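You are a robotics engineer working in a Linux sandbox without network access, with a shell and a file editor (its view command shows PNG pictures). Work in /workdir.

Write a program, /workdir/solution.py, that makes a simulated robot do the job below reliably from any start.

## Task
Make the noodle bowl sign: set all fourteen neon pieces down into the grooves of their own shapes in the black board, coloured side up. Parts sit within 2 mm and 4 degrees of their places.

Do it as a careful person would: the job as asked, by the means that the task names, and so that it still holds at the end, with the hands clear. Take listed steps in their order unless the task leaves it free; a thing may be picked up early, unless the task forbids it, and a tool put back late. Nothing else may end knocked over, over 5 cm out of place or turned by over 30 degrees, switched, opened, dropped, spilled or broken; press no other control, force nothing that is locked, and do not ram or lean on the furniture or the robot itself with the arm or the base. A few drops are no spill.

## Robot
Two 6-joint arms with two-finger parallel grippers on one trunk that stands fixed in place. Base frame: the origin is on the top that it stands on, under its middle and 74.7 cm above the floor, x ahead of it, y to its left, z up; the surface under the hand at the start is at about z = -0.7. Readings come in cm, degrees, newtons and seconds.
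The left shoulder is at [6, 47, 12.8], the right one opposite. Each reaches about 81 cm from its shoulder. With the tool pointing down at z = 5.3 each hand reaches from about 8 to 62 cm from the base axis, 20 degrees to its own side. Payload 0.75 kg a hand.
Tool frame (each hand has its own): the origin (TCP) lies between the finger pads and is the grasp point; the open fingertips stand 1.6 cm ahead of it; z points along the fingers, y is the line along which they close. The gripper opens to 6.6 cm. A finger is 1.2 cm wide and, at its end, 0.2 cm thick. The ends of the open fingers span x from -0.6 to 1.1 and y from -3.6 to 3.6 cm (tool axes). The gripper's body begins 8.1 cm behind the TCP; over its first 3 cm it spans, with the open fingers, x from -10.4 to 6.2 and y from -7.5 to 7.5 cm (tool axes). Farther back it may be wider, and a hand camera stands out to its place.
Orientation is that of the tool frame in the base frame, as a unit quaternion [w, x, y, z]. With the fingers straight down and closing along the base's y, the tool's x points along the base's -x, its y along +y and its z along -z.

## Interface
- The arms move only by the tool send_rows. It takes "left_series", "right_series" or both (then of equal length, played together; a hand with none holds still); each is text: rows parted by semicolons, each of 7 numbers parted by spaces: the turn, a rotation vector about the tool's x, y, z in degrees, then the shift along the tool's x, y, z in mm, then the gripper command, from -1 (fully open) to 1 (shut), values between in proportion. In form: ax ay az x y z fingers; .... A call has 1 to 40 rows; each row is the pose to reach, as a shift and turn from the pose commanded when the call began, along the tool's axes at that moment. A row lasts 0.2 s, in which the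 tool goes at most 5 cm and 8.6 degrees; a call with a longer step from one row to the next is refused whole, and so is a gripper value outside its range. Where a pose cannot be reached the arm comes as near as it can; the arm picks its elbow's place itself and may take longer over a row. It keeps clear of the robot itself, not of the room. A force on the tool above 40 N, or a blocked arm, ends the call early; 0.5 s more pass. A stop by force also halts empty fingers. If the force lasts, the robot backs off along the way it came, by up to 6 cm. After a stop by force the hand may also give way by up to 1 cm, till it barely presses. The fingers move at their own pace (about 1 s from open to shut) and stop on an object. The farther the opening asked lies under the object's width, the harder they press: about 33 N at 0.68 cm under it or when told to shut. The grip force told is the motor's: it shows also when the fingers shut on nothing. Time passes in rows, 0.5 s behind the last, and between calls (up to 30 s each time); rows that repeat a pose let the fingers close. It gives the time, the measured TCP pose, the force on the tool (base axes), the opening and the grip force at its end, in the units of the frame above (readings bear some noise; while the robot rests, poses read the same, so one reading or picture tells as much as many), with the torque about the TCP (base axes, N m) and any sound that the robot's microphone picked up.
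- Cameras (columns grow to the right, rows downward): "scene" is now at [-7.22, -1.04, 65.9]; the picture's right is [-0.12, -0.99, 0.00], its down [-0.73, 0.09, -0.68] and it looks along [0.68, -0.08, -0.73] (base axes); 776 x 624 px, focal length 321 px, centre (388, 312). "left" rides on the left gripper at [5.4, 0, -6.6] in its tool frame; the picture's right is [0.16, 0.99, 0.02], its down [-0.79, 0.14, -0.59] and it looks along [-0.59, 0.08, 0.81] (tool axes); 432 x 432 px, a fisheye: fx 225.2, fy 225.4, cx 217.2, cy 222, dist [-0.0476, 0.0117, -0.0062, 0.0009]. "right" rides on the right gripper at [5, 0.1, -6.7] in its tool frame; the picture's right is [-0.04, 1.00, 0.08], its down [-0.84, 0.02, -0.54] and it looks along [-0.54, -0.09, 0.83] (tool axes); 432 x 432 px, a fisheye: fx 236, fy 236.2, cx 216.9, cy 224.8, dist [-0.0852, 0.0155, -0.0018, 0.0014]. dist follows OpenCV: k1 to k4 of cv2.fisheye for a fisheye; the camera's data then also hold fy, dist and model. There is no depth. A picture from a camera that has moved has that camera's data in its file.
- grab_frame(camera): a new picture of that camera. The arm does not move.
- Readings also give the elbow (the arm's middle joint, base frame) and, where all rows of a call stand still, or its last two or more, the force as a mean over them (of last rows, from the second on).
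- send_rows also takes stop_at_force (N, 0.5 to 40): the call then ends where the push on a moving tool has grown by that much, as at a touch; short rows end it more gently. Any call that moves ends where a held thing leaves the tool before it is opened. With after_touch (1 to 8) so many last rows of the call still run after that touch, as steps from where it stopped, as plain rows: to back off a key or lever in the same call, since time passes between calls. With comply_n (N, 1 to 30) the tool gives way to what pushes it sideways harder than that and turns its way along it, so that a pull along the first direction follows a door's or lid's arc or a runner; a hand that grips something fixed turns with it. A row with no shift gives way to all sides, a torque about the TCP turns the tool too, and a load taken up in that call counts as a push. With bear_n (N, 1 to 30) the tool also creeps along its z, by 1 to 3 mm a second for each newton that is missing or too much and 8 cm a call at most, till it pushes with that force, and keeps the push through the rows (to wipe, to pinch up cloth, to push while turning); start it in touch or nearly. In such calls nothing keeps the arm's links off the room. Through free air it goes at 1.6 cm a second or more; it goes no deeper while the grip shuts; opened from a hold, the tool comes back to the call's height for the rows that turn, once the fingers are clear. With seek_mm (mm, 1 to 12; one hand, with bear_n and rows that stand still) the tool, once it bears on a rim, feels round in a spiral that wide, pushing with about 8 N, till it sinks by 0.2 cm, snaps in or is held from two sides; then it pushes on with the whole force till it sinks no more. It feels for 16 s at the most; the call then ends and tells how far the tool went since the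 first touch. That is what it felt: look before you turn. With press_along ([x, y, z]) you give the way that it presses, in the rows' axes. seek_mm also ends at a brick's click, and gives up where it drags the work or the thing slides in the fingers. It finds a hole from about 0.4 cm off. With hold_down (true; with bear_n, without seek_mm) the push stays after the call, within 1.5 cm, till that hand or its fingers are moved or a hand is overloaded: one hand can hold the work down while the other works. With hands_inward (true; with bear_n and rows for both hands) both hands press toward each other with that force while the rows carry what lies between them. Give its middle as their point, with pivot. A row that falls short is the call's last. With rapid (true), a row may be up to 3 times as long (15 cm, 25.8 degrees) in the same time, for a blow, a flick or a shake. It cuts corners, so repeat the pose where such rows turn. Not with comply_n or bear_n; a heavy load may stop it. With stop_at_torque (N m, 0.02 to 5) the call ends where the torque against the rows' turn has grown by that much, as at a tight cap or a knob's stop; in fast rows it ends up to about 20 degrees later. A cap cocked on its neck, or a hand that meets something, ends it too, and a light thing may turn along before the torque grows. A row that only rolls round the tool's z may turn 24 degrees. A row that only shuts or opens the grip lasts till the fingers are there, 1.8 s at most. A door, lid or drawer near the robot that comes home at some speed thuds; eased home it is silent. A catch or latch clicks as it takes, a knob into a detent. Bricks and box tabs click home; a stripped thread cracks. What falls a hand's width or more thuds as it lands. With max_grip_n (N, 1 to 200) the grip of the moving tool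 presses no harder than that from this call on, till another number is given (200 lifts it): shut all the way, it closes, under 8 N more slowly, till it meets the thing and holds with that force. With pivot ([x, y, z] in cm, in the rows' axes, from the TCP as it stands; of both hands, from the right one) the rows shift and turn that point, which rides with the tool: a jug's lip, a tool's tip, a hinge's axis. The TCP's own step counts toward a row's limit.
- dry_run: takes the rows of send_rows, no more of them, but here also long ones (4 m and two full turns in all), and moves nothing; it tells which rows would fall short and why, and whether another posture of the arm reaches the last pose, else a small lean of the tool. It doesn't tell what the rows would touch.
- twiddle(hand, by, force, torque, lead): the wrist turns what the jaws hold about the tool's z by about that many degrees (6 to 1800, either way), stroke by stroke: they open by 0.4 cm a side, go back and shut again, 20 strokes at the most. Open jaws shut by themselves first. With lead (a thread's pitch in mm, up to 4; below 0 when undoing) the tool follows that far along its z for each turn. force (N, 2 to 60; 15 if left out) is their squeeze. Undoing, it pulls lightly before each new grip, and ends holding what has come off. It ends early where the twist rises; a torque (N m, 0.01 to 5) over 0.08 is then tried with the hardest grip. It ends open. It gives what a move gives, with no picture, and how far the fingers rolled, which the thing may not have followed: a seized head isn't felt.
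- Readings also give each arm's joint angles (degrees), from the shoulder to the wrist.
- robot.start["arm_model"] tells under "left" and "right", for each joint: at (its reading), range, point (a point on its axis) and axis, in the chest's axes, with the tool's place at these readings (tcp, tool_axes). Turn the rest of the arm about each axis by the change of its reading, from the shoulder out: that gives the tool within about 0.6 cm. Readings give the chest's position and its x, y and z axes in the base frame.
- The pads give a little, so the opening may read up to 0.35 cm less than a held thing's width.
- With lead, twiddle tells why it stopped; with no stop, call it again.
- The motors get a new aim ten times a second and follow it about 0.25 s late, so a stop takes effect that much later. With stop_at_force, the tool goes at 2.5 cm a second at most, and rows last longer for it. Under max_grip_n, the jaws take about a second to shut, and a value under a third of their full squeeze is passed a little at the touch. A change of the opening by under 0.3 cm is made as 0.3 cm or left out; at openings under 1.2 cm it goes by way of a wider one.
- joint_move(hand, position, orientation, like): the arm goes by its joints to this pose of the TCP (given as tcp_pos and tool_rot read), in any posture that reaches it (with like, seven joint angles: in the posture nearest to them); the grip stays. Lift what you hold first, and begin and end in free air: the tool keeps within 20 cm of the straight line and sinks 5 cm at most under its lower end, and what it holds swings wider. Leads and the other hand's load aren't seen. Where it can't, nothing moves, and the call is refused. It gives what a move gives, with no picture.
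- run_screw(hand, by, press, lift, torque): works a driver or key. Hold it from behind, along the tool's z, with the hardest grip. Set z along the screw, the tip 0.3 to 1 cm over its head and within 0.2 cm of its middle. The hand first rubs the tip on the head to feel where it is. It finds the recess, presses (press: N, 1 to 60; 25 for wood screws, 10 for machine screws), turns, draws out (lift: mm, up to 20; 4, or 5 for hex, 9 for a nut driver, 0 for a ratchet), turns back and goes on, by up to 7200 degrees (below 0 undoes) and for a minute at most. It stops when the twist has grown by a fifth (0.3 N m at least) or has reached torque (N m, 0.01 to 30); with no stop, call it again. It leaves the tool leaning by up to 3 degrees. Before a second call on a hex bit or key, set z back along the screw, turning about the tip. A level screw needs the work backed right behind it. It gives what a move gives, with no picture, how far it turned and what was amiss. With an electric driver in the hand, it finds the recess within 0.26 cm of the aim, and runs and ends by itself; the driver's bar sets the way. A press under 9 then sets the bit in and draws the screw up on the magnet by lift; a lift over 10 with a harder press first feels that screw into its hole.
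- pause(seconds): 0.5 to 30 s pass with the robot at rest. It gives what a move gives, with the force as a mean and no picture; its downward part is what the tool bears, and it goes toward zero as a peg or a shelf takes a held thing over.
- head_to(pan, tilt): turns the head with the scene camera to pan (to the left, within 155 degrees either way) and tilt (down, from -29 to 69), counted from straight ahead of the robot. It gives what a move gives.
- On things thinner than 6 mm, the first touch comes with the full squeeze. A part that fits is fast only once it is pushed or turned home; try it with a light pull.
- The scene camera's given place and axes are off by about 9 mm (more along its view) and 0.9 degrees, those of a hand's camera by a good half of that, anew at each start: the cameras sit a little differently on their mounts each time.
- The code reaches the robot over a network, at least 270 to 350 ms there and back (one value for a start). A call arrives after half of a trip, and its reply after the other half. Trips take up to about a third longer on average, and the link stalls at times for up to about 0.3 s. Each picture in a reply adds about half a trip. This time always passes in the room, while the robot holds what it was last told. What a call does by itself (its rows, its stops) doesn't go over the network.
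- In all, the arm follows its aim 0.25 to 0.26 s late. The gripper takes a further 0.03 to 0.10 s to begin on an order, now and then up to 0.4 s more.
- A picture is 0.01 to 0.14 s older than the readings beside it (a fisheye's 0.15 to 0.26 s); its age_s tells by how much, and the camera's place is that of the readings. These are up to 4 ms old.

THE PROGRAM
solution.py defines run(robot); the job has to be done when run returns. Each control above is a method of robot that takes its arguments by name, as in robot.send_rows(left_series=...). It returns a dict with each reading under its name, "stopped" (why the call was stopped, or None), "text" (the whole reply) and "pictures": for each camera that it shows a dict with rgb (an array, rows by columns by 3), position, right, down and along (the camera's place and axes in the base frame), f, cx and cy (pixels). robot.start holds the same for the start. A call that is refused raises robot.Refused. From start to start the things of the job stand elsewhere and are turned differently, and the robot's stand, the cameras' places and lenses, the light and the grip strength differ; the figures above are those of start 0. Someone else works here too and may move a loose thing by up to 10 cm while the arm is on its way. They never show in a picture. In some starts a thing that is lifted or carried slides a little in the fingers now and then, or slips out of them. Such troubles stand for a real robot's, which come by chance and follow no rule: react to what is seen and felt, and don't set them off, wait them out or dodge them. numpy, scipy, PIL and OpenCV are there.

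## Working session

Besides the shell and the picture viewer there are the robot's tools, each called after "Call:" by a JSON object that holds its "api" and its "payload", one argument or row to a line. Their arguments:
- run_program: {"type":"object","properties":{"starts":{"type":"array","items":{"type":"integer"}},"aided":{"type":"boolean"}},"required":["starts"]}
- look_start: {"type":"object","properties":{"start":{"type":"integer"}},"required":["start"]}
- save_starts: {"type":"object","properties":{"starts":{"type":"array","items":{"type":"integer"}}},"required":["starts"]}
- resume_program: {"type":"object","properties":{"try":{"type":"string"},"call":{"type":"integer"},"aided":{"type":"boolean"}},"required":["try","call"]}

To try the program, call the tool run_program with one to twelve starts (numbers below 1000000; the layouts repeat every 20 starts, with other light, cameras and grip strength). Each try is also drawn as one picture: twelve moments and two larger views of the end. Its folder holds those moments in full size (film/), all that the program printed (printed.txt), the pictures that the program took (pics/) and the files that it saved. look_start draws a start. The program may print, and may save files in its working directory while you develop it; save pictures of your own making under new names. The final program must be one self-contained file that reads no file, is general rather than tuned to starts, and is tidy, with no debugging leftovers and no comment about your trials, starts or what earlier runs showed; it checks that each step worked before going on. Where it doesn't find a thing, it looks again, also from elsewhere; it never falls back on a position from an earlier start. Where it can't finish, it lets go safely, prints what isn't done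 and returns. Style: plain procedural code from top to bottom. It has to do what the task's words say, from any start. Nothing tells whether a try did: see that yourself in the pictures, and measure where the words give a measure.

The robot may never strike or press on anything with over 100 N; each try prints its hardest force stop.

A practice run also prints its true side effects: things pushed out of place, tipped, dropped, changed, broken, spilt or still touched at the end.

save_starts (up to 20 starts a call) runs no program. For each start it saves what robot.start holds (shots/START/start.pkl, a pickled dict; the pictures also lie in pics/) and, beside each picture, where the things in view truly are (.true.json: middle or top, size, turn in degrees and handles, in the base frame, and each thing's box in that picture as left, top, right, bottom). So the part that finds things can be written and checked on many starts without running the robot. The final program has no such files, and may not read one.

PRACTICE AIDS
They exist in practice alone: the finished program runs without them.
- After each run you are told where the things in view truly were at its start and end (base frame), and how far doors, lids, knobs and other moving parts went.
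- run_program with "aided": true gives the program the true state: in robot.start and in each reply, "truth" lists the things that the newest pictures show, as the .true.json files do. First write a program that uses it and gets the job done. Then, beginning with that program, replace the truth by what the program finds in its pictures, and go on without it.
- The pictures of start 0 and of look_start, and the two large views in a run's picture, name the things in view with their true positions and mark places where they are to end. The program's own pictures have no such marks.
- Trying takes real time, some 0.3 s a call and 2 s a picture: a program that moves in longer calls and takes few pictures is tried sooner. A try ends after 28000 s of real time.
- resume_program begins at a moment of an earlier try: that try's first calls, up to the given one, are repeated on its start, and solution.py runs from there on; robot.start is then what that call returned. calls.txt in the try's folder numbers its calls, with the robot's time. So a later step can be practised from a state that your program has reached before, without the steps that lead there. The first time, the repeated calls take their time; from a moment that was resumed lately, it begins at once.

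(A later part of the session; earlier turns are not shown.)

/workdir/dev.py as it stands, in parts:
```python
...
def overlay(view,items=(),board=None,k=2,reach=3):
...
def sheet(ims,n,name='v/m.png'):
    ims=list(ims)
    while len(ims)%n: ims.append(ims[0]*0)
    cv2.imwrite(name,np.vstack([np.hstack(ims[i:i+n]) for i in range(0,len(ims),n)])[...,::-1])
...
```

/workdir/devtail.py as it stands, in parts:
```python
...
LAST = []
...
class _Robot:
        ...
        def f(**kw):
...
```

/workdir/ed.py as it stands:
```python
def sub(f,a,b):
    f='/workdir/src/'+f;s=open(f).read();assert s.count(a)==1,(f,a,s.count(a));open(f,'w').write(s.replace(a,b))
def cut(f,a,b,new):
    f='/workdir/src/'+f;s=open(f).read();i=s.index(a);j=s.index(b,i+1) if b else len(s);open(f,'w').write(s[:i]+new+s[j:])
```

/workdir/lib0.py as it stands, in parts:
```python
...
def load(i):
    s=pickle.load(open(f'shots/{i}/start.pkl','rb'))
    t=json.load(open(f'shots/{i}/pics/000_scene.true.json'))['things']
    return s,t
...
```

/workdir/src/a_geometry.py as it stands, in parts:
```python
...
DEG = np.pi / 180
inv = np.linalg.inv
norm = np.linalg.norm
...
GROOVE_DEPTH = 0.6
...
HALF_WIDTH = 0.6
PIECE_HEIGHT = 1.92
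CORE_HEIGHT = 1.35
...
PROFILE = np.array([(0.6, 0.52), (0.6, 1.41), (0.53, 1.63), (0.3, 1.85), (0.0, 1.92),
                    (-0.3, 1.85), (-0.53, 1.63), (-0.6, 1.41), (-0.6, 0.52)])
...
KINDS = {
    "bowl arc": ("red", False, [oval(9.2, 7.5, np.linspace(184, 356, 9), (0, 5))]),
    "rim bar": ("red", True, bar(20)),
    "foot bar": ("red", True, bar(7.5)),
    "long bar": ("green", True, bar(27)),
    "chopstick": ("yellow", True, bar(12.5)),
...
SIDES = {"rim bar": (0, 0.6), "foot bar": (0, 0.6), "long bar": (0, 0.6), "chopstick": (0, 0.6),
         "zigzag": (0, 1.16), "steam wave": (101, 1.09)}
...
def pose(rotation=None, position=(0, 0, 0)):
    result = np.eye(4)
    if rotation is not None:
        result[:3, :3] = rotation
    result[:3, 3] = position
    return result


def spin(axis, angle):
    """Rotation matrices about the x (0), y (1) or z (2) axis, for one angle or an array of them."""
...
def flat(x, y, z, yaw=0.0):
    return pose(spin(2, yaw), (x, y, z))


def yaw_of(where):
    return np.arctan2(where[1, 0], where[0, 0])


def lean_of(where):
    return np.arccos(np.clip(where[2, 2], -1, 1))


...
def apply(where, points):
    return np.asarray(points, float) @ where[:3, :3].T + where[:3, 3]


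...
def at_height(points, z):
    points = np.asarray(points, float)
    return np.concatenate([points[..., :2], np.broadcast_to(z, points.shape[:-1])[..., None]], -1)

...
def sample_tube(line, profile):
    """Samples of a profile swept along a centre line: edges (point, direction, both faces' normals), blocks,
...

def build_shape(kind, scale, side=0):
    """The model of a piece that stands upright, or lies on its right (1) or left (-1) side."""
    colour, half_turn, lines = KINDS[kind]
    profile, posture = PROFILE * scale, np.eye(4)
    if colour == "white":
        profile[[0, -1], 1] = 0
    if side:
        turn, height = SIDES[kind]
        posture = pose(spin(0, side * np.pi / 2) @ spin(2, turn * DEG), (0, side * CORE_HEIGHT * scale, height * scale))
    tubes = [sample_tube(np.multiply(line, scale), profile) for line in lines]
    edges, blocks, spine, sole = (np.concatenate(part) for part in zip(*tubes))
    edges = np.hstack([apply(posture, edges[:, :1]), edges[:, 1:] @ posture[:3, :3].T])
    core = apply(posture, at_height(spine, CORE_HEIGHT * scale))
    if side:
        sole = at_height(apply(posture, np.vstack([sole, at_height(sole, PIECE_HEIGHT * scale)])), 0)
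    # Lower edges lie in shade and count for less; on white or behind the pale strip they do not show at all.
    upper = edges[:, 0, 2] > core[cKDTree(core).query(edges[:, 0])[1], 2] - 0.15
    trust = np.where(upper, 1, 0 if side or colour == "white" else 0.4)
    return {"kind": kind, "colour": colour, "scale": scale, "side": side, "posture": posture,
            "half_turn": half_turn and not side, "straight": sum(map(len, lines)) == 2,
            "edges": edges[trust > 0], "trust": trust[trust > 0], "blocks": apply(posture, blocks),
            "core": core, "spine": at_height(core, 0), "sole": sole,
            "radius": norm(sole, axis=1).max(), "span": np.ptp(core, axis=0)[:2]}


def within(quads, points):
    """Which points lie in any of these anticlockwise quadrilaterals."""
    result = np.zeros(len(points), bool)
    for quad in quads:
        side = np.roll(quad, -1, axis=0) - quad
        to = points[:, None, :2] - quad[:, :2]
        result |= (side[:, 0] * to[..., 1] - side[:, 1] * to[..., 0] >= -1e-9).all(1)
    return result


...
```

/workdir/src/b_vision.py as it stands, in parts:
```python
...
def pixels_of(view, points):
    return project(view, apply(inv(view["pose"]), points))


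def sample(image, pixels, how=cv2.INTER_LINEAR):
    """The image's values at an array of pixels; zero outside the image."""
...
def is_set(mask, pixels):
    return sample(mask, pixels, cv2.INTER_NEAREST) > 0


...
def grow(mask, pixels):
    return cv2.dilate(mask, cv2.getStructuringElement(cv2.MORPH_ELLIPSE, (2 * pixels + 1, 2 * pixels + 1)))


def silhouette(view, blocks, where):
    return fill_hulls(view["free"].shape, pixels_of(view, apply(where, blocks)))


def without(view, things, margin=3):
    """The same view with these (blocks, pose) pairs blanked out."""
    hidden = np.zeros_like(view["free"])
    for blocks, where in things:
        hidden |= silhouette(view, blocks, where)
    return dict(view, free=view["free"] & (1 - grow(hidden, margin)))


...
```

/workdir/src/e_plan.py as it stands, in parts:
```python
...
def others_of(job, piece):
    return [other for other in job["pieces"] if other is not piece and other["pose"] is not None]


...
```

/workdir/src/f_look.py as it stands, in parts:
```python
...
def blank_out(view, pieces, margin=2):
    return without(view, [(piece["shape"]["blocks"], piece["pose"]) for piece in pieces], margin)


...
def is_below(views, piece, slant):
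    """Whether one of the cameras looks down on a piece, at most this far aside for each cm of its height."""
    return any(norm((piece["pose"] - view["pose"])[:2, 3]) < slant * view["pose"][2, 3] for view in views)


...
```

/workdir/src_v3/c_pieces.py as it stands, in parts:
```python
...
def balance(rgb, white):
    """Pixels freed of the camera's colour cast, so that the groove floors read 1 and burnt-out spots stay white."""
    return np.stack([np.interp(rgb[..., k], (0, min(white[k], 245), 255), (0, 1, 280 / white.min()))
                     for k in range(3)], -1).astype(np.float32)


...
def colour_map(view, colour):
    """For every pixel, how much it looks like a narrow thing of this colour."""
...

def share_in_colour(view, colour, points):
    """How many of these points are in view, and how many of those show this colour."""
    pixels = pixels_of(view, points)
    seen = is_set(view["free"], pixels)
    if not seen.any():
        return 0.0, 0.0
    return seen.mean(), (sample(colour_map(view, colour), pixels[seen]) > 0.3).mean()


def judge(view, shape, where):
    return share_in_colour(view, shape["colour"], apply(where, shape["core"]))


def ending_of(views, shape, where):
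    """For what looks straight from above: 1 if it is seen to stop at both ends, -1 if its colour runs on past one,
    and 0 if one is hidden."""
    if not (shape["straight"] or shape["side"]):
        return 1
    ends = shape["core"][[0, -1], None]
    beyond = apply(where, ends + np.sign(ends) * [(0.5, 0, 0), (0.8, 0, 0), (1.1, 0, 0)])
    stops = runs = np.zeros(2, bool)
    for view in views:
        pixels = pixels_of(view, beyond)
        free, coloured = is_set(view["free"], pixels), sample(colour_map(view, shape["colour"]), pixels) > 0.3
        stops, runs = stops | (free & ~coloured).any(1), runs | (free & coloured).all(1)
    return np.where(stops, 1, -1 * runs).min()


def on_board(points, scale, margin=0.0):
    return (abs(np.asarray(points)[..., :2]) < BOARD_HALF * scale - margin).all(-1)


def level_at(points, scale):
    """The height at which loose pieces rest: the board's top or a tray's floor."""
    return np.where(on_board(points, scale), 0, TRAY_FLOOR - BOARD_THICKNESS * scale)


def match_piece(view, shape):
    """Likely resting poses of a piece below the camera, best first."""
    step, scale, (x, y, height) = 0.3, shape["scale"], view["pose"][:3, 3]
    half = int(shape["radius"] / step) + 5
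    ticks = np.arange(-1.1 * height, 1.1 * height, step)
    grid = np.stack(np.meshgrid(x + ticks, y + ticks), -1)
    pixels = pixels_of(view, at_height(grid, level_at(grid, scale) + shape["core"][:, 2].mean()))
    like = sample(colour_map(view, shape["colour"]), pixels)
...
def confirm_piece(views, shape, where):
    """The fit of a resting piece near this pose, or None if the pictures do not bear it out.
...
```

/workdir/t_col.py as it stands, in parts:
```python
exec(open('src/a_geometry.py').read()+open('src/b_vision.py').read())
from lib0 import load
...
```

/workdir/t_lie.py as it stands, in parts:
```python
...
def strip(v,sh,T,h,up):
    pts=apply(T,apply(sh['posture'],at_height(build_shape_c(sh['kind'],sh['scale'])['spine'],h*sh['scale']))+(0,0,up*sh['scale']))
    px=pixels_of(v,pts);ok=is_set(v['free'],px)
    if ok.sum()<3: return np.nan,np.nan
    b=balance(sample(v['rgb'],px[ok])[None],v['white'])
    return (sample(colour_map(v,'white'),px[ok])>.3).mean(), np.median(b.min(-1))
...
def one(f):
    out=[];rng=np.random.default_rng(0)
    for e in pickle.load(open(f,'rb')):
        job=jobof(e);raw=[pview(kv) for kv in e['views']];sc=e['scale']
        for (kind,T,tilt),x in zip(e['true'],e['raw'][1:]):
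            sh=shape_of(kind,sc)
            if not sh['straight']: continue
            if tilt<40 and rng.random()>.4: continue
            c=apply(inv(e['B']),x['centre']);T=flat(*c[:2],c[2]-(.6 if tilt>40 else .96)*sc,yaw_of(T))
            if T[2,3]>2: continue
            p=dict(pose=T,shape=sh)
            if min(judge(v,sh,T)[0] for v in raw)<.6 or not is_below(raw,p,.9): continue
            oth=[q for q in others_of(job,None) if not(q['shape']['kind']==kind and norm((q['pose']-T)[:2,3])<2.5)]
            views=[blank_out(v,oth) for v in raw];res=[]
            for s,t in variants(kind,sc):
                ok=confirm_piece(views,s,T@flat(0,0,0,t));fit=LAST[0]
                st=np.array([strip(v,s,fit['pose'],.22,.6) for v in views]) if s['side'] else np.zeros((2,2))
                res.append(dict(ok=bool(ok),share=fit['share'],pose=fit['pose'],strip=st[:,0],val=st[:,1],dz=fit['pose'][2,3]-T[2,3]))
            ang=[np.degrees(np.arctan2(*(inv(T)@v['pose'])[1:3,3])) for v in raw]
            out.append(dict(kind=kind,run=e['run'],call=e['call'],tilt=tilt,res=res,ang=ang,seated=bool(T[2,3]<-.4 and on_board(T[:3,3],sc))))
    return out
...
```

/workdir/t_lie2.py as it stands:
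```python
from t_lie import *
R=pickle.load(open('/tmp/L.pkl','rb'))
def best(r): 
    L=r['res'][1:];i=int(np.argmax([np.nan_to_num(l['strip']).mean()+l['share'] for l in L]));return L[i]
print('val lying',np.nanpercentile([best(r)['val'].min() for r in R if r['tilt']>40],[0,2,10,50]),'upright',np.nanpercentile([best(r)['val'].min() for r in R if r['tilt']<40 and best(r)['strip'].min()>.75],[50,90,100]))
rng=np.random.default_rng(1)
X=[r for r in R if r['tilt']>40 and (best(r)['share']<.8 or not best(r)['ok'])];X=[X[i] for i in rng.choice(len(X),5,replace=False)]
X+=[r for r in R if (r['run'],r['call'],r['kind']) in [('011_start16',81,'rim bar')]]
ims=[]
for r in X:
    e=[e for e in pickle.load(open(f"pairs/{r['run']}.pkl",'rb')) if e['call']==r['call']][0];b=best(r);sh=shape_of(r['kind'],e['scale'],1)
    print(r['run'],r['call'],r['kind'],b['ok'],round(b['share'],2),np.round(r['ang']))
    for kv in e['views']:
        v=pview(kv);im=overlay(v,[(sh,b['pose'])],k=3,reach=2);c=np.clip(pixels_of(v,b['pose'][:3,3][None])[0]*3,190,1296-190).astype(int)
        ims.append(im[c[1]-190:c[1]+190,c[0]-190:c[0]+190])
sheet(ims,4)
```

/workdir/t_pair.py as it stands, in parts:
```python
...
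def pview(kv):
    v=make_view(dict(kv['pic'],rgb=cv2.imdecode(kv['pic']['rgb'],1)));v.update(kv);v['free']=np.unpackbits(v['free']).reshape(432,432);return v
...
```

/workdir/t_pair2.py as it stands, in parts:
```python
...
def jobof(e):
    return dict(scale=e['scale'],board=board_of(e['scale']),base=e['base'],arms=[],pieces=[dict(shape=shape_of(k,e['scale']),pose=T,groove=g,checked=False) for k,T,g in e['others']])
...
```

View /workdir/v/m.png

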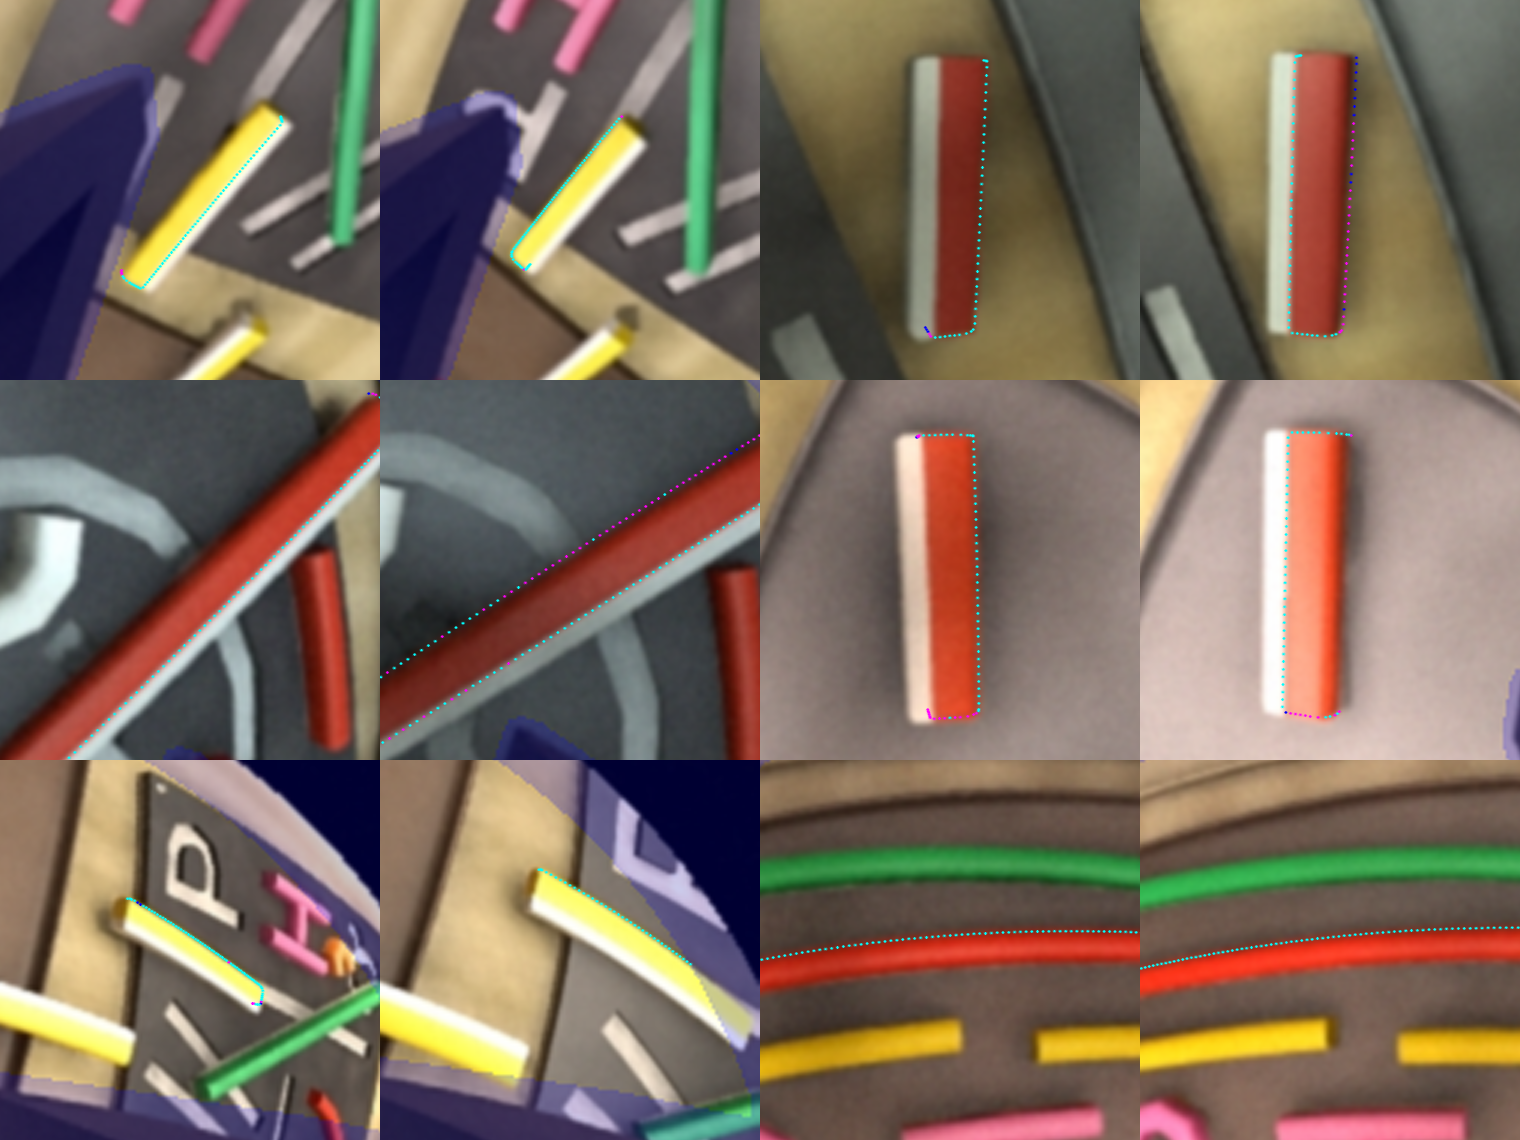

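```bash
cd /workdir && python3 - <<'E'
from ed import *
cut('a_geometry.py','def build_shape','def within','''def build_shape(kind, scale, side=0):
    """The model of a piece that stands upright, or lies on its right (1) or left (-1) side."""
    colour, half_turn, lines = KINDS[kind]
    profile, posture = PROFILE * scale, np.eye(4)
    if colour == "white":
        profile[[0, -1], 1] = 0
    elif side:
        # The strip hides the underside of the coloured part.
        profile = profile[:-2] if side > 0 else profile[2:]
    if side:
        turn, height = SIDES[kind]
        posture = pose(spin(0, side * np.pi / 2) @ spin(2, turn * DEG), (0, side * CORE_HEIGHT * scale, height * scale))
    tubes = [sample_tube(np.multiply(line, scale), profile) for line in lines]
    edges, blocks, spine, sole = (np.concatenate(part) for part in zip(*tubes))
    edges = np.hstack([apply(posture, edges[:, :1]), edges[:, 1:] @ posture[:3, :3].T])
    core = apply(posture, at_height(spine, CORE_HEIGHT * scale))
    if side:
        sole = at_height(apply(posture, np.vstack([sole, at_height(sole, PIECE_HEIGHT * scale)])), 0)
    # Lower edges lie in shade and count for less; on a white piece in its groove they do not show at all.
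    upper = edges[:, 0, 2] > core[cKDTree(core).query(edges[:, 0])[1], 2] - 0.15
    trust = np.where(upper, 1, 0 if colour == "white" and not side else 0.4)
    return {"kind": kind, "colour": colour, "scale": scale, "side": side,
            "half_turn": half_turn and not side, "straight": bool(side) or sum(map(len, lines)) == 2,
            "edges": edges[trust > 0], "trust": trust[trust > 0], "blocks": apply(posture, blocks),
            "core": core, "spine": at_height(core, 0), "sole": sole,
            "strip": core + np.multiply((0, side * (CORE_HEIGHT - 0.22), HALF_WIDTH), scale),
            "radius": norm(sole, axis=1).max(), "span": np.ptp(core, axis=0)[:2]}


''')
sub('c_pieces.py','if not (shape["straight"] or shape["side"]):','if not shape["straight"]:')
s=open('t_lie.py').read()
i=s.index("    pts=apply(T,apply(sh['posture']");j=s.index('\n',i)
s=s[:i]+"    pts=apply(T,sh['strip'])"+s[j:]
open('t_lie.py','w').write(s)
E
python3 t_lie.py; python3 - <<'E'
import pickle,numpy as np
np.set_printoptions(precision=2,suppress=True,linewidth=200)
R=pickle.load(open('/tmp/L.pkl','rb'))
both=0;neg=[]
for r in R:
    u,*L=r['res'];b=max(L,key=lambda l:np.nan_to_num(l['strip']).mean()+l['share'])
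    s=np.nan_to_num(b['strip']).min()
    if r['tilt']<40 and s>.7: print('up',r['run'],r['call'],r['kind'],np.array(r['ang']).round(),'s %.2f'%s,b['val'],b['ok'],'%.2f %.2f'%(b['share'],u['share']))
    if r['tilt']>40:
        both+=all(np.nan_to_num(l['strip']).min()>.8 and l['ok'] for l in L)
        neg.append((b['ok'],b['share'],b['dz'],b['share']-u['share'],s,b['val'].min()))
neg=np.array(neg);print('both',both,'ok',neg[:,0].mean())
for k,n in enumerate(['share','dz','diff','strip','val']): print(n,np.nanpercentile(neg[:,k+1],[0,2,5,25,50,95,100]))
E
python3 t_lie2.py
```

```text
up 011_start11 397 chopstick [20. -7.] s 0.76 [0.45 0.48] True 0.90 1.00
up 011_start11 711 foot bar [-15.   9.] s 0.93 [0.52 0.48] True 0.89 0.99
up 011_start11 748 rim bar [-10.   8.] s 0.75 [0.36 0.42] True 0.84 0.99
up 011_start11 863 foot bar [-18.  10.] s 0.80 [0.45 0.36] True 0.90 1.00
up 011_start14 60 foot bar [ -9. -18.] s 1.00 [0.6  0.68] True 0.72 1.00
up 011_start16 60 foot bar [ 3. 20.] s 0.97 [0.61 0.77] True 0.73 1.00
up 011_start16 68 foot bar [28. 13.] s 0.97 [0.72 0.81] True 0.74 1.00
up 011_start16 81 rim bar [5. 3.] s 0.79 [0.42 0.45] True 0.71 1.00
up 011_start16 81 long bar [13.  9.] s 0.79 [0.39 0.46] True 0.99 1.00
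up 011_start16 86 foot bar [ 9. 12.] s 1.00 [0.52 0.53] False 0.55 1.00
up 011_start16 194 foot bar [28. 13.] s 0.97 [0.74 0.83] True 0.75 1.00
up 011_start16 207 long bar [13.  9.] s 0.79 [0.38 0.43] True 0.99 1.00
up 011_start16 215 long bar [-12.  14.] s 0.77 [0.47 0.4 ] True 0.68 1.00
up 011_start16 265 rim bar [6. 2.] s 0.82 [0.42 0.44] False 0.72 1.00
up 011_start16 286 foot bar [ 2. 20.] s 0.97 [0.64 0.75] True 0.73 1.00
up 011_start16 294 foot bar [28. 13.] s 0.97 [0.69 0.84] True 0.71 1.00
up 011_start16 327 long bar [-12.  14.] s 0.79 [0.43 0.39] True 0.73 0.95
up 011_start16 363 long bar [-12.  14.] s 0.77 [0.48 0.37] True 0.73 0.99
up 011_start2 405 long bar [-11.  -6.] s 0.75 [0.39 0.42] True 0.89 0.99
up 011_start2 1596 foot bar [-44. -28.] s 0.76 [0.35 0.48] True 0.99 1.00
both 0 ok 0.9009009009009009
share [0.68 0.72 0.75 0.82 0.93 1.   1.  ]
dz [-0.71 -0.26 -0.15 -0.08 -0.03  0.14  0.2 ]
diff [-0.2  -0.14 -0.12 -0.02  0.06  0.42  0.51]
strip [0.   0.97 1.   1.   1.   1.   1.  ]
val [0.8  0.87 0.91 1.03 1.2  1.44 1.48]
val lying [0.8  0.87 0.94 1.2 ] upright [0.42 0.7  0.74]
011_start19 858 chopstick False 0.95 [21. -1.]
011_start14 131 foot bar True 0.7 [-15.  11.]
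011_start2 493 rim bar True 0.75 [-3. 26.]
011_start2 1571 rim bar False 0.75 [22. -4.]
011_start19 737 chopstick False 0.93 [-23. -14.]
011_start16 81 rim bar True 0.71 [5. 3.]
```

View /workdir/v/m.png

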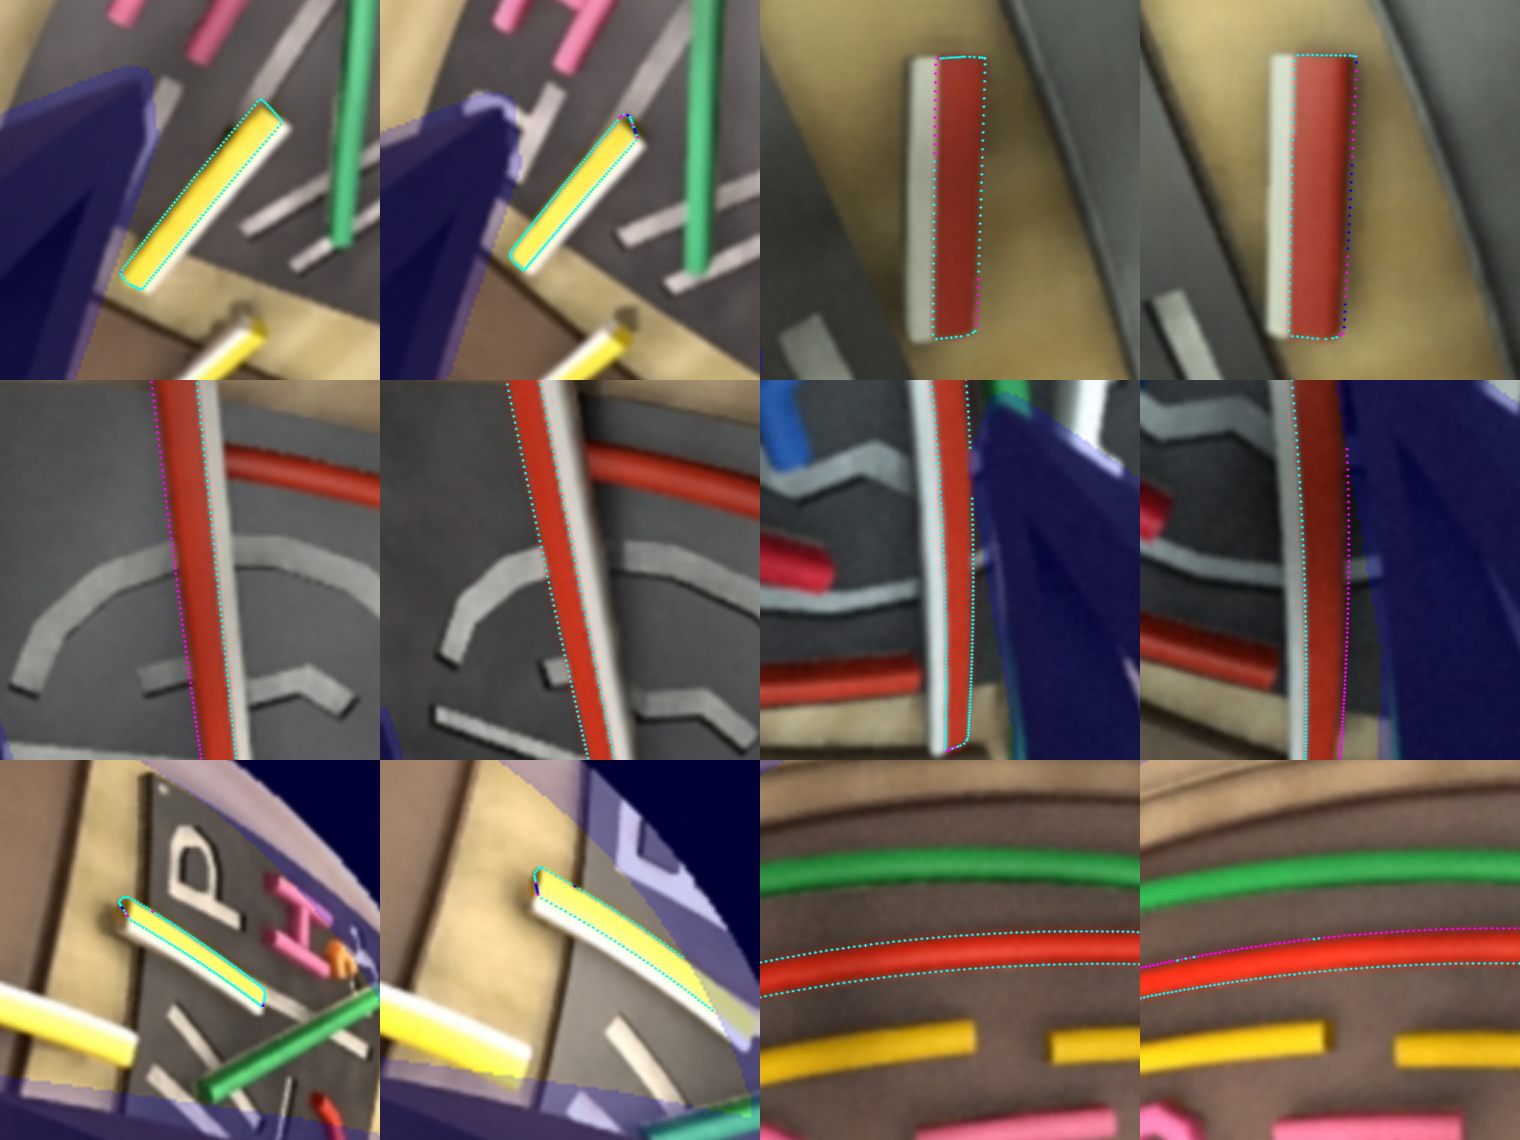

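```bash
cd /workdir && python3 - <<'E'
from ed import *
sub('a_geometry.py','''        profile = profile[:-2] if side > 0 else profile[2:]
''','''        profile[[0, -1], 1] = GROOVE_DEPTH * scale
        profile = profile[:-2] if side > 0 else profile[2:]
''')
s=open('t_lie.py').read().replace("dz=fit['pose'][2,3]-T[2,3])","dz=fit['pose'][2,3]-T[2,3],why=[fit[k] for k in('seen','filled','ending')])");open('t_lie.py','w').write(s)
E
python3 t_lie.py; cat > t_lie3.py <<'E'
import pickle,numpy as np
np.set_printoptions(precision=2,suppress=True,linewidth=200)
R=pickle.load(open('/tmp/L.pkl','rb'))
both=0;neg=[]
for r in R:
    u,*L=r['res'];b=max(L,key=lambda l:np.nan_to_num(l['strip']).mean()+l['share'])
    s=np.nan_to_num(b['strip']).min()
    if r['tilt']<40 and s>.7 and b['val'].min()>.6: print('up',r['run'],r['call'],r['kind'],np.array(r['ang']).round(),'s %.2f'%s,b['val'],b['ok'],'%.2f %.2f'%(b['share'],u['share']))
    if r['tilt']>40:
        neg.append((b['ok'],b['share'],b['dz'],b['share']-u['share'],s,b['val'].min()))
        if not b['ok']: print(r['run'][9:],r['call'],r['kind'][:4],np.array(b['why']),end=' | ')
neg=np.array(neg);print('ok',neg[:,0].mean())
for k,n in enumerate(['share','dz','diff']): print(n,np.nanpercentile(neg[:,k+1],[0,2,5,25,50,95,100]))
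E
python3 t_lie3.py
```

```text
up 011_start14 60 foot bar [ -9. -18.] s 1.00 [0.62 0.69] True 0.77 1.00
up 011_start16 60 foot bar [ 3. 20.] s 0.97 [0.61 0.78] True 0.76 1.00
up 011_start16 68 foot bar [28. 13.] s 0.97 [0.74 0.81] True 0.84 1.00
up 011_start16 194 foot bar [28. 13.] s 0.97 [0.75 0.83] True 0.81 1.00
up 011_start16 286 foot bar [ 2. 20.] s 0.97 [0.64 0.76] True 0.84 1.00
up 011_start16 294 foot bar [28. 13.] s 0.97 [0.71 0.84] True 0.87 1.00
16 553 chop [ 0.84  1.   -1.  ] | 19 482 chop [ 1.  1. -1.] | 19 494 chop [ 1.  1. -1.] | 19 510 chop [ 1.  1. -1.] | 19 532 chop [ 1.  1. -1.] | 19 552 chop [ 0.98  1.   -1.  ] | 19 573 chop [ 0.92  1.   -1.  ] | 19 594 chop [ 0.89  1.   -1.  ] | 19 613 chop [ 0.82  1.   -1.  ] | 19 720 chop [ 1.  1. -1.] | 19 775 chop [ 0.88  1.   -1.  ] | 19 858 chop [ 1.  1. -1.] | 19 1118 long [0.06 1.   0.  ] | 19 1135 long [0.1 1.  0. ] | 19 1140 long [ 0.11  1.   -1.  ] | 19 1153 long [ 1.  1. -1.] | 2 531 rim  [ 1.  1. -1.] | 2 548 rim  [ 0.88  1.   -1.  ] | 2 1259 rim  [ 0.94  1.   -1.  ] | 2 1287 rim  [ 0.95  1.   -1.  ] | 2 1345 rim  [ 0.95  1.   -1.  ] | 2 1373 rim  [ 0.94  1.   -1.  ] | 2 1399 rim  [ 0.94  1.   -1.  ] | 2 1454 rim  [ 1.  1. -1.] | 2 1571 rim  [ 1.  1. -1.] | ok 0.8873873873873874
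share [0.81 0.82 0.9  0.95 0.97 1.   1.  ]
dz [-0.39 -0.16 -0.09 -0.02  0.02  0.2   0.46]
diff [-0.1  -0.05 -0.03  0.04  0.21  0.45  0.47]
```

```bash
cd /workdir && cat > t_end.py <<'E'
from t_lie import *
R=pickle.load(open('/tmp/L.pkl','rb'))
def best(r): 
    if r['tilt']<40: return r['res'][0]
    L=r['res'][1:];i=int(np.argmax([np.nan_to_num(l['strip']).mean()+l['share'] for l in L]));return L[i]
X=[r for r in R if best(r)['why'][2]<0];print(len(X));seen=set();ims=[]
for r in X:
    key=(r['run'],r['kind'],r['tilt']>40)
    if key in seen or len(ims)>=16: continue
    seen.add(key)
    e=[e for e in pickle.load(open(f"pairs/{r['run']}.pkl",'rb')) if e['call']==r['call']][0];b=best(r);sh=shape_of(r['kind'],e['scale'],int(r['tilt']>40))
    print(r['run'],r['call'],r['kind'],r['tilt'],round(b['share'],2))
    for kv in e['views']:
        v=pview(kv);im=overlay(v,[(sh,b['pose'])],k=2,reach=2)
        ends=sh["core"][[0, -1], None];px=pixels_of(v,apply(b['pose'], ends + np.sign(ends) * [(0.5, 0, 0), (0.8, 0, 0), (1.1, 0, 0)]));cm=sample(colour_map(v,sh['colour']),px)
        for p,m in zip(px.reshape(-1,2),cm.ravel()): cv2.circle(im,tuple((p*2).astype(int)),2,(255,255,255) if m>.3 else (0,0,0),-1)
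        c=np.clip(px[cm.sum(1).argmax(),0]*2,150,864-150).astype(int)
        ims.append(im[c[1]-150:c[1]+150,c[0]-150:c[0]+150])
sheet(ims,4)
E
python3 t_end.py
```

```text
47
011_start11 505 chopstick 0 1.0
011_start11 536 foot bar 0 0.98
011_start11 540 rim bar 0 0.98
011_start16 395 long bar 0 0.99
011_start16 553 chopstick 87 0.96
011_start19 482 chopstick 90 0.94
011_start19 745 long bar 0 0.97
011_start19 1140 long bar 90 0.97
```

View /workdir/v/m.png

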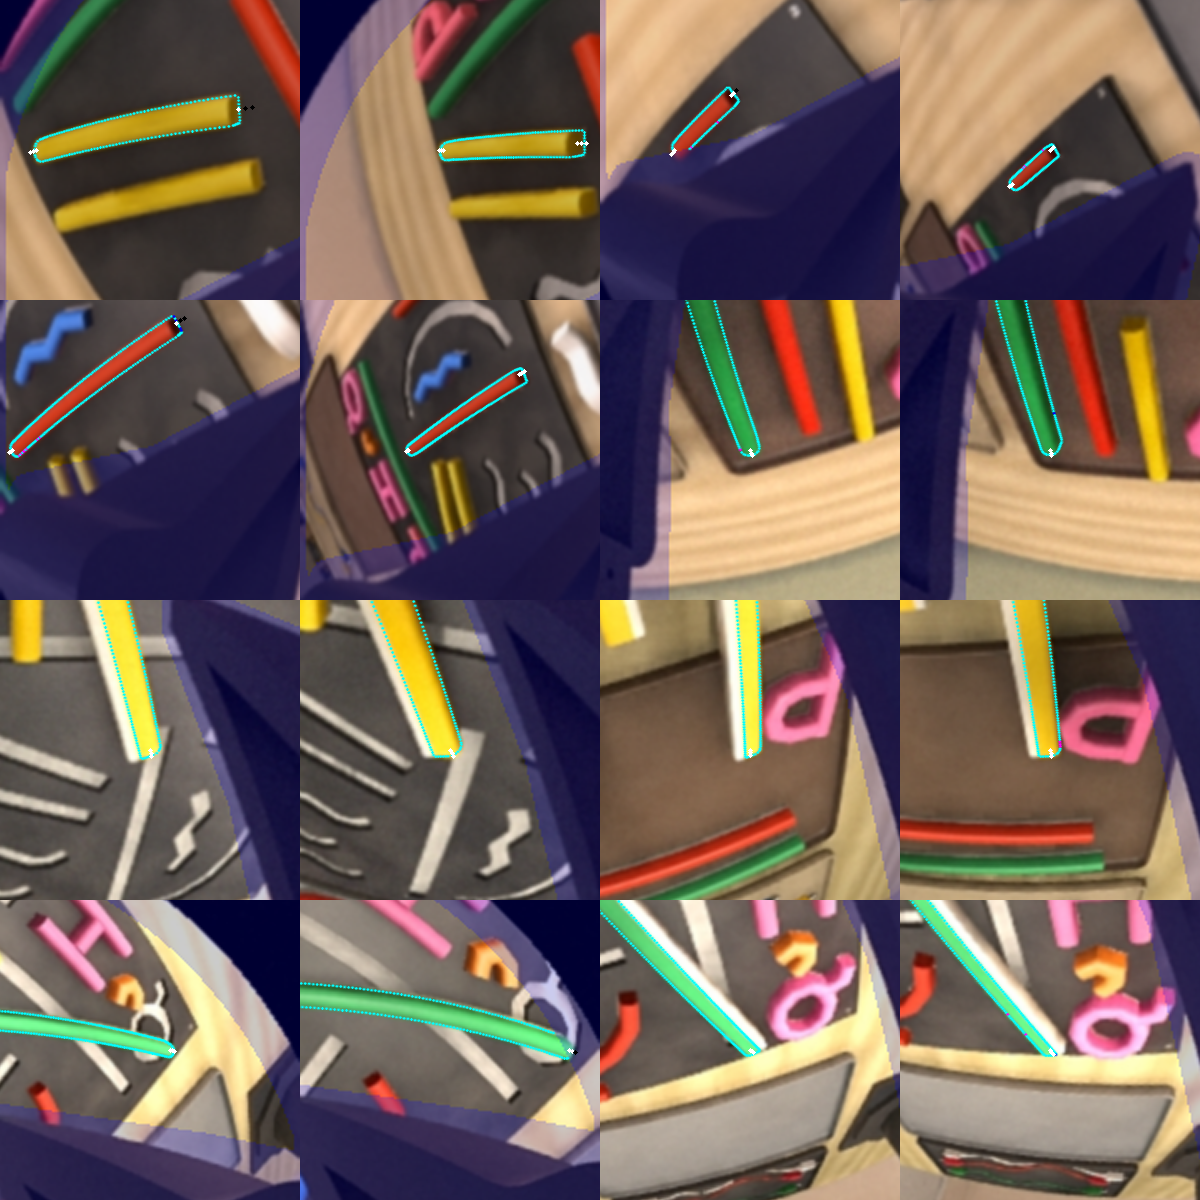

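```bash
cd /workdir && python3 - <<'E'
from ed import *
cut('c_pieces.py','def share_in_colour','def on_board','''def judge(view, shape, where):
    """How much of a piece at this pose is in view, and how much of that shows its colour."""
    pixels = pixels_of(view, apply(where, shape["core"]))
    seen = is_set(view["free"], pixels)
    if not seen.any():
        return 0.0, 0.0
    return seen.mean(), (sample(colour_map(view, shape["colour"]), pixels[seen]) > 0.3).mean()


def shows_strip(view, shape, where):
    """Whether the pale strip along the sole of a fallen piece is there."""
    pixels = pixels_of(view, apply(where, shape["strip"]))
    bright = balance(sample(view["rgb"], pixels), view["white"]).min(-1) > 0.75
    seen = is_set(view["free"], pixels)
    return (seen & bright & (sample(colour_map(view, "white"), pixels) > 0.3)).sum() > 0.75 * seen.sum()


def ending_of(views, shape, where):
    """For what looks straight from above: 1 if it is seen to stop at both ends, -1 if its colour runs on past one,
    and 0 if one is hidden."""
    if not shape["straight"]:
        return 1
    ends = shape["core"][[0, -1], None]
    beyond = apply(where, ends + np.sign(ends) * np.outer(np.arange(0.5, 2.6, 0.25), (1, 0, 0)))
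    stops = runs = np.zeros(2, bool)
    for view in views:
        pixels = pixels_of(view, beyond)
        outside = ~is_set(grow(silhouette(view, shape["blocks"], where), 2), pixels)
        telling = outside & (outside.cumsum(1) <= 3) & is_set(view["free"], pixels)
        coloured = sample(colour_map(view, shape["colour"]), pixels) > 0.3
        stops, runs = stops | (telling & ~coloured).any(1), runs | ((telling & coloured).sum(1) == 3)
    return np.where(stops, 1, -1 * runs).min()


''')
E
python3 t_lie.py; python3 t_lie3.py | tail -4
cat > t_wave.py <<'E'
from t_lie import *
ims=[]
for run in sys.argv[1:]:
  for e in pickle.load(open(f'pairs/{run}.pkl','rb')):
    job=jobof(e);raw=None;sc=e['scale']
    for (kind,T,tilt),x in zip(e['true'],e['raw'][1:]):
        if kind not in('steam wave','zigzag') or tilt<40: continue
        raw=raw or [pview(kv) for kv in e['views']];sh=shape_of(kind,sc,1)
        c=apply(inv(e['B']),x['centre']);p=dict(pose=flat(*c[:2],0,0))
        if min(is_set(v['free'],pixels_of(v,c[None]))[0] for v in raw)<1 or not is_below(raw,p,.9): continue
        oth=[q for q in others_of(job,None) if not(q['shape']['kind']==kind and norm(q['pose'][:2,3]-c[:2])<1)]
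        views=[blank_out(v,oth) for v in raw];srch=without(views[0],[(job['board']['blocks'],np.eye(4))],1)
        M=[m for m in match_piece(srch,sh) if norm(m[:2,3]-c[:2])<2];o=[]
        for t in (0,np.pi) if M else ():
            ok=confirm_piece(views,sh,M[0]@flat(0,0,0,t));f=LAST[0];o.append((round(yaw_of(f['pose'])/DEG),'%d sh%.2f z%.1f ln%.0f e%d'%(bool(ok),f['share'],f['pose'][2,3],lean_of(f['pose'])/DEG,f['ending']),f))
        o.sort(key=lambda a:a[0]);print(run,e['call'],[a[:2] for a in o])
        if o and sum(r==run for r,_ in ims)<8:
            for a in o:
                for v in views:
                    im=overlay(v,[(sh,a[2]['pose'])],k=2.5,reach=2);q=np.clip(pixels_of(v,c[None])[0]*2.5,170,1080-170).astype(int);ims.append((run,im[q[1]-170:q[1]+170,q[0]-170:q[0]+170]))
sheet([i for _,i in ims],4)
E
python3 t_wave.py 012_start24 011_start11 | cut -c1-120 | awk 'NR%2==1' | head -40
```

```text
19 1118 long [0.06 1.   0.  ] | 19 1135 long [0.1 1.  0. ] | 19 1140 long [0.11 1.   1.  ] | ok 0.9864864864864865
share [0.81 0.82 0.9  0.95 0.97 1.   1.  ]
dz [-0.39 -0.16 -0.09 -0.02  0.02  0.2   0.46]
diff [-0.1  -0.05 -0.03  0.04  0.21  0.45  0.47]
012_start24 440 [(-116, '1 sh0.99 z-0.8 ln0 e1'), (64, '1 sh0.67 z-0.7 ln7 e1')]
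012_start24 448 [(-116, '1 sh0.90 z-0.9 ln1 e1'), (63, '1 sh0.70 z-0.5 ln7 e1')]
012_start24 478 [(-116, '1 sh0.98 z-0.9 ln2 e1'), (64, '1 sh0.88 z-0.7 ln5 e1')]
012_start24 498 [(-116, '0 sh0.98 z-0.8 ln1 e-1'), (65, '0 sh0.73 z-0.9 ln5 e-1')]
012_start24 524 [(-115, '1 sh0.90 z-1.0 ln3 e1'), (63, '1 sh0.74 z-0.7 ln5 e1')]
012_start24 605 [(-116, '1 sh0.88 z-0.8 ln0 e1'), (64, '0 sh0.49 z-1.2 ln10 e1')]
012_start24 613 [(-117, '1 sh0.84 z-0.9 ln0 e1'), (63, '1 sh0.62 z-0.2 ln2 e1')]
012_start24 647 [(-117, '0 sh0.94 z-1.1 ln1 e-1'), (64, '0 sh0.60 z-0.8 ln6 e1')]
012_start24 663 [(-116, '1 sh1.00 z-0.8 ln1 e1'), (64, '1 sh0.92 z-0.8 ln7 e1')]
012_start24 697 [(-117, '1 sh0.77 z-1.0 ln0 e1'), (63, '1 sh0.64 z-0.4 ln1 e1')]
012_start24 709 [(-116, '0 sh0.92 z-0.9 ln0 e-1'), (66, '0 sh0.59 z-0.8 ln6 e1')]
012_start24 755 [(-116, '1 sh1.00 z-0.8 ln0 e1'), (64, '1 sh0.88 z-0.8 ln6 e1')]
012_start24 763 [(-117, '1 sh0.76 z-0.9 ln1 e1'), (63, '0 sh0.61 z-0.2 ln1 e1')]
012_start24 797 [(-116, '0 sh0.95 z-0.9 ln0 e-1'), (64, '1 sh0.63 z-0.8 ln4 e1')]
012_start24 813 [(-116, '1 sh1.00 z-0.8 ln0 e1'), (64, '1 sh0.91 z-0.8 ln6 e1')]
011_start11 532 []
011_start11 540 [(-78, '1 sh0.77 z-1.3 ln1 e1'), (101, '1 sh0.62 z-1.1 ln6 e1')]
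011_start11 570 [(-78, '1 sh0.94 z-1.0 ln0 e1'), (102, '1 sh0.81 z-1.1 ln5 e1')]
011_start11 578 [(-76, '1 sh0.80 z-1.6 ln2 e1'), (103, '0 sh0.56 z-0.6 ln3 e1')]
011_start11 612 [(-77, '1 sh0.84 z-1.3 ln2 e1'), (100, '1 sh0.71 z-1.0 ln5 e0')]
011_start11 665 [(-79, '1 sh0.92 z-1.3 ln1 e1'), (102, '0 sh0.52 z-1.5 ln5 e1')]
011_start11 673 [(-78, '1 sh0.75 z-1.5 ln1 e1'), (98, '0 sh0.60 z-1.2 ln6 e1')]
011_start11 703 [(-78, '1 sh0.90 z-1.3 ln1 e1'), (101, '1 sh0.70 z-1.0 ln7 e1')]
011_start11 711 [(-78, '1 sh0.93 z-1.3 ln0 e1'), (104, '1 sh0.67 z-1.3 ln11 e1')]
011_start11 719 [(-78, '1 sh0.86 z-1.4 ln2 e1'), (102, '0 sh0.55 z-1.2 ln8 e1')]
011_start11 727 [(-78, '1 sh0.79 z-1.4 ln1 e1'), (99, '1 sh0.62 z-1.3 ln6 e1')]
011_start11 757 [(-78, '1 sh0.90 z-1.3 ln0 e1'), (101, '1 sh0.70 z-1.0 ln6 e1')]
011_start11 765 [(-78, '1 sh0.95 z-1.3 ln0 e1'), (104, '1 sh0.69 z-1.2 ln12 e1')]
011_start11 773 [(-78, '1 sh0.88 z-1.3 ln2 e1'), (101, '0 sh0.48 z-1.3 ln8 e1')]
011_start11 867 [(-78, '1 sh0.94 z-1.2 ln0 e1'), (101, '0 sh0.56 z-1.4 ln3 e1')]
```

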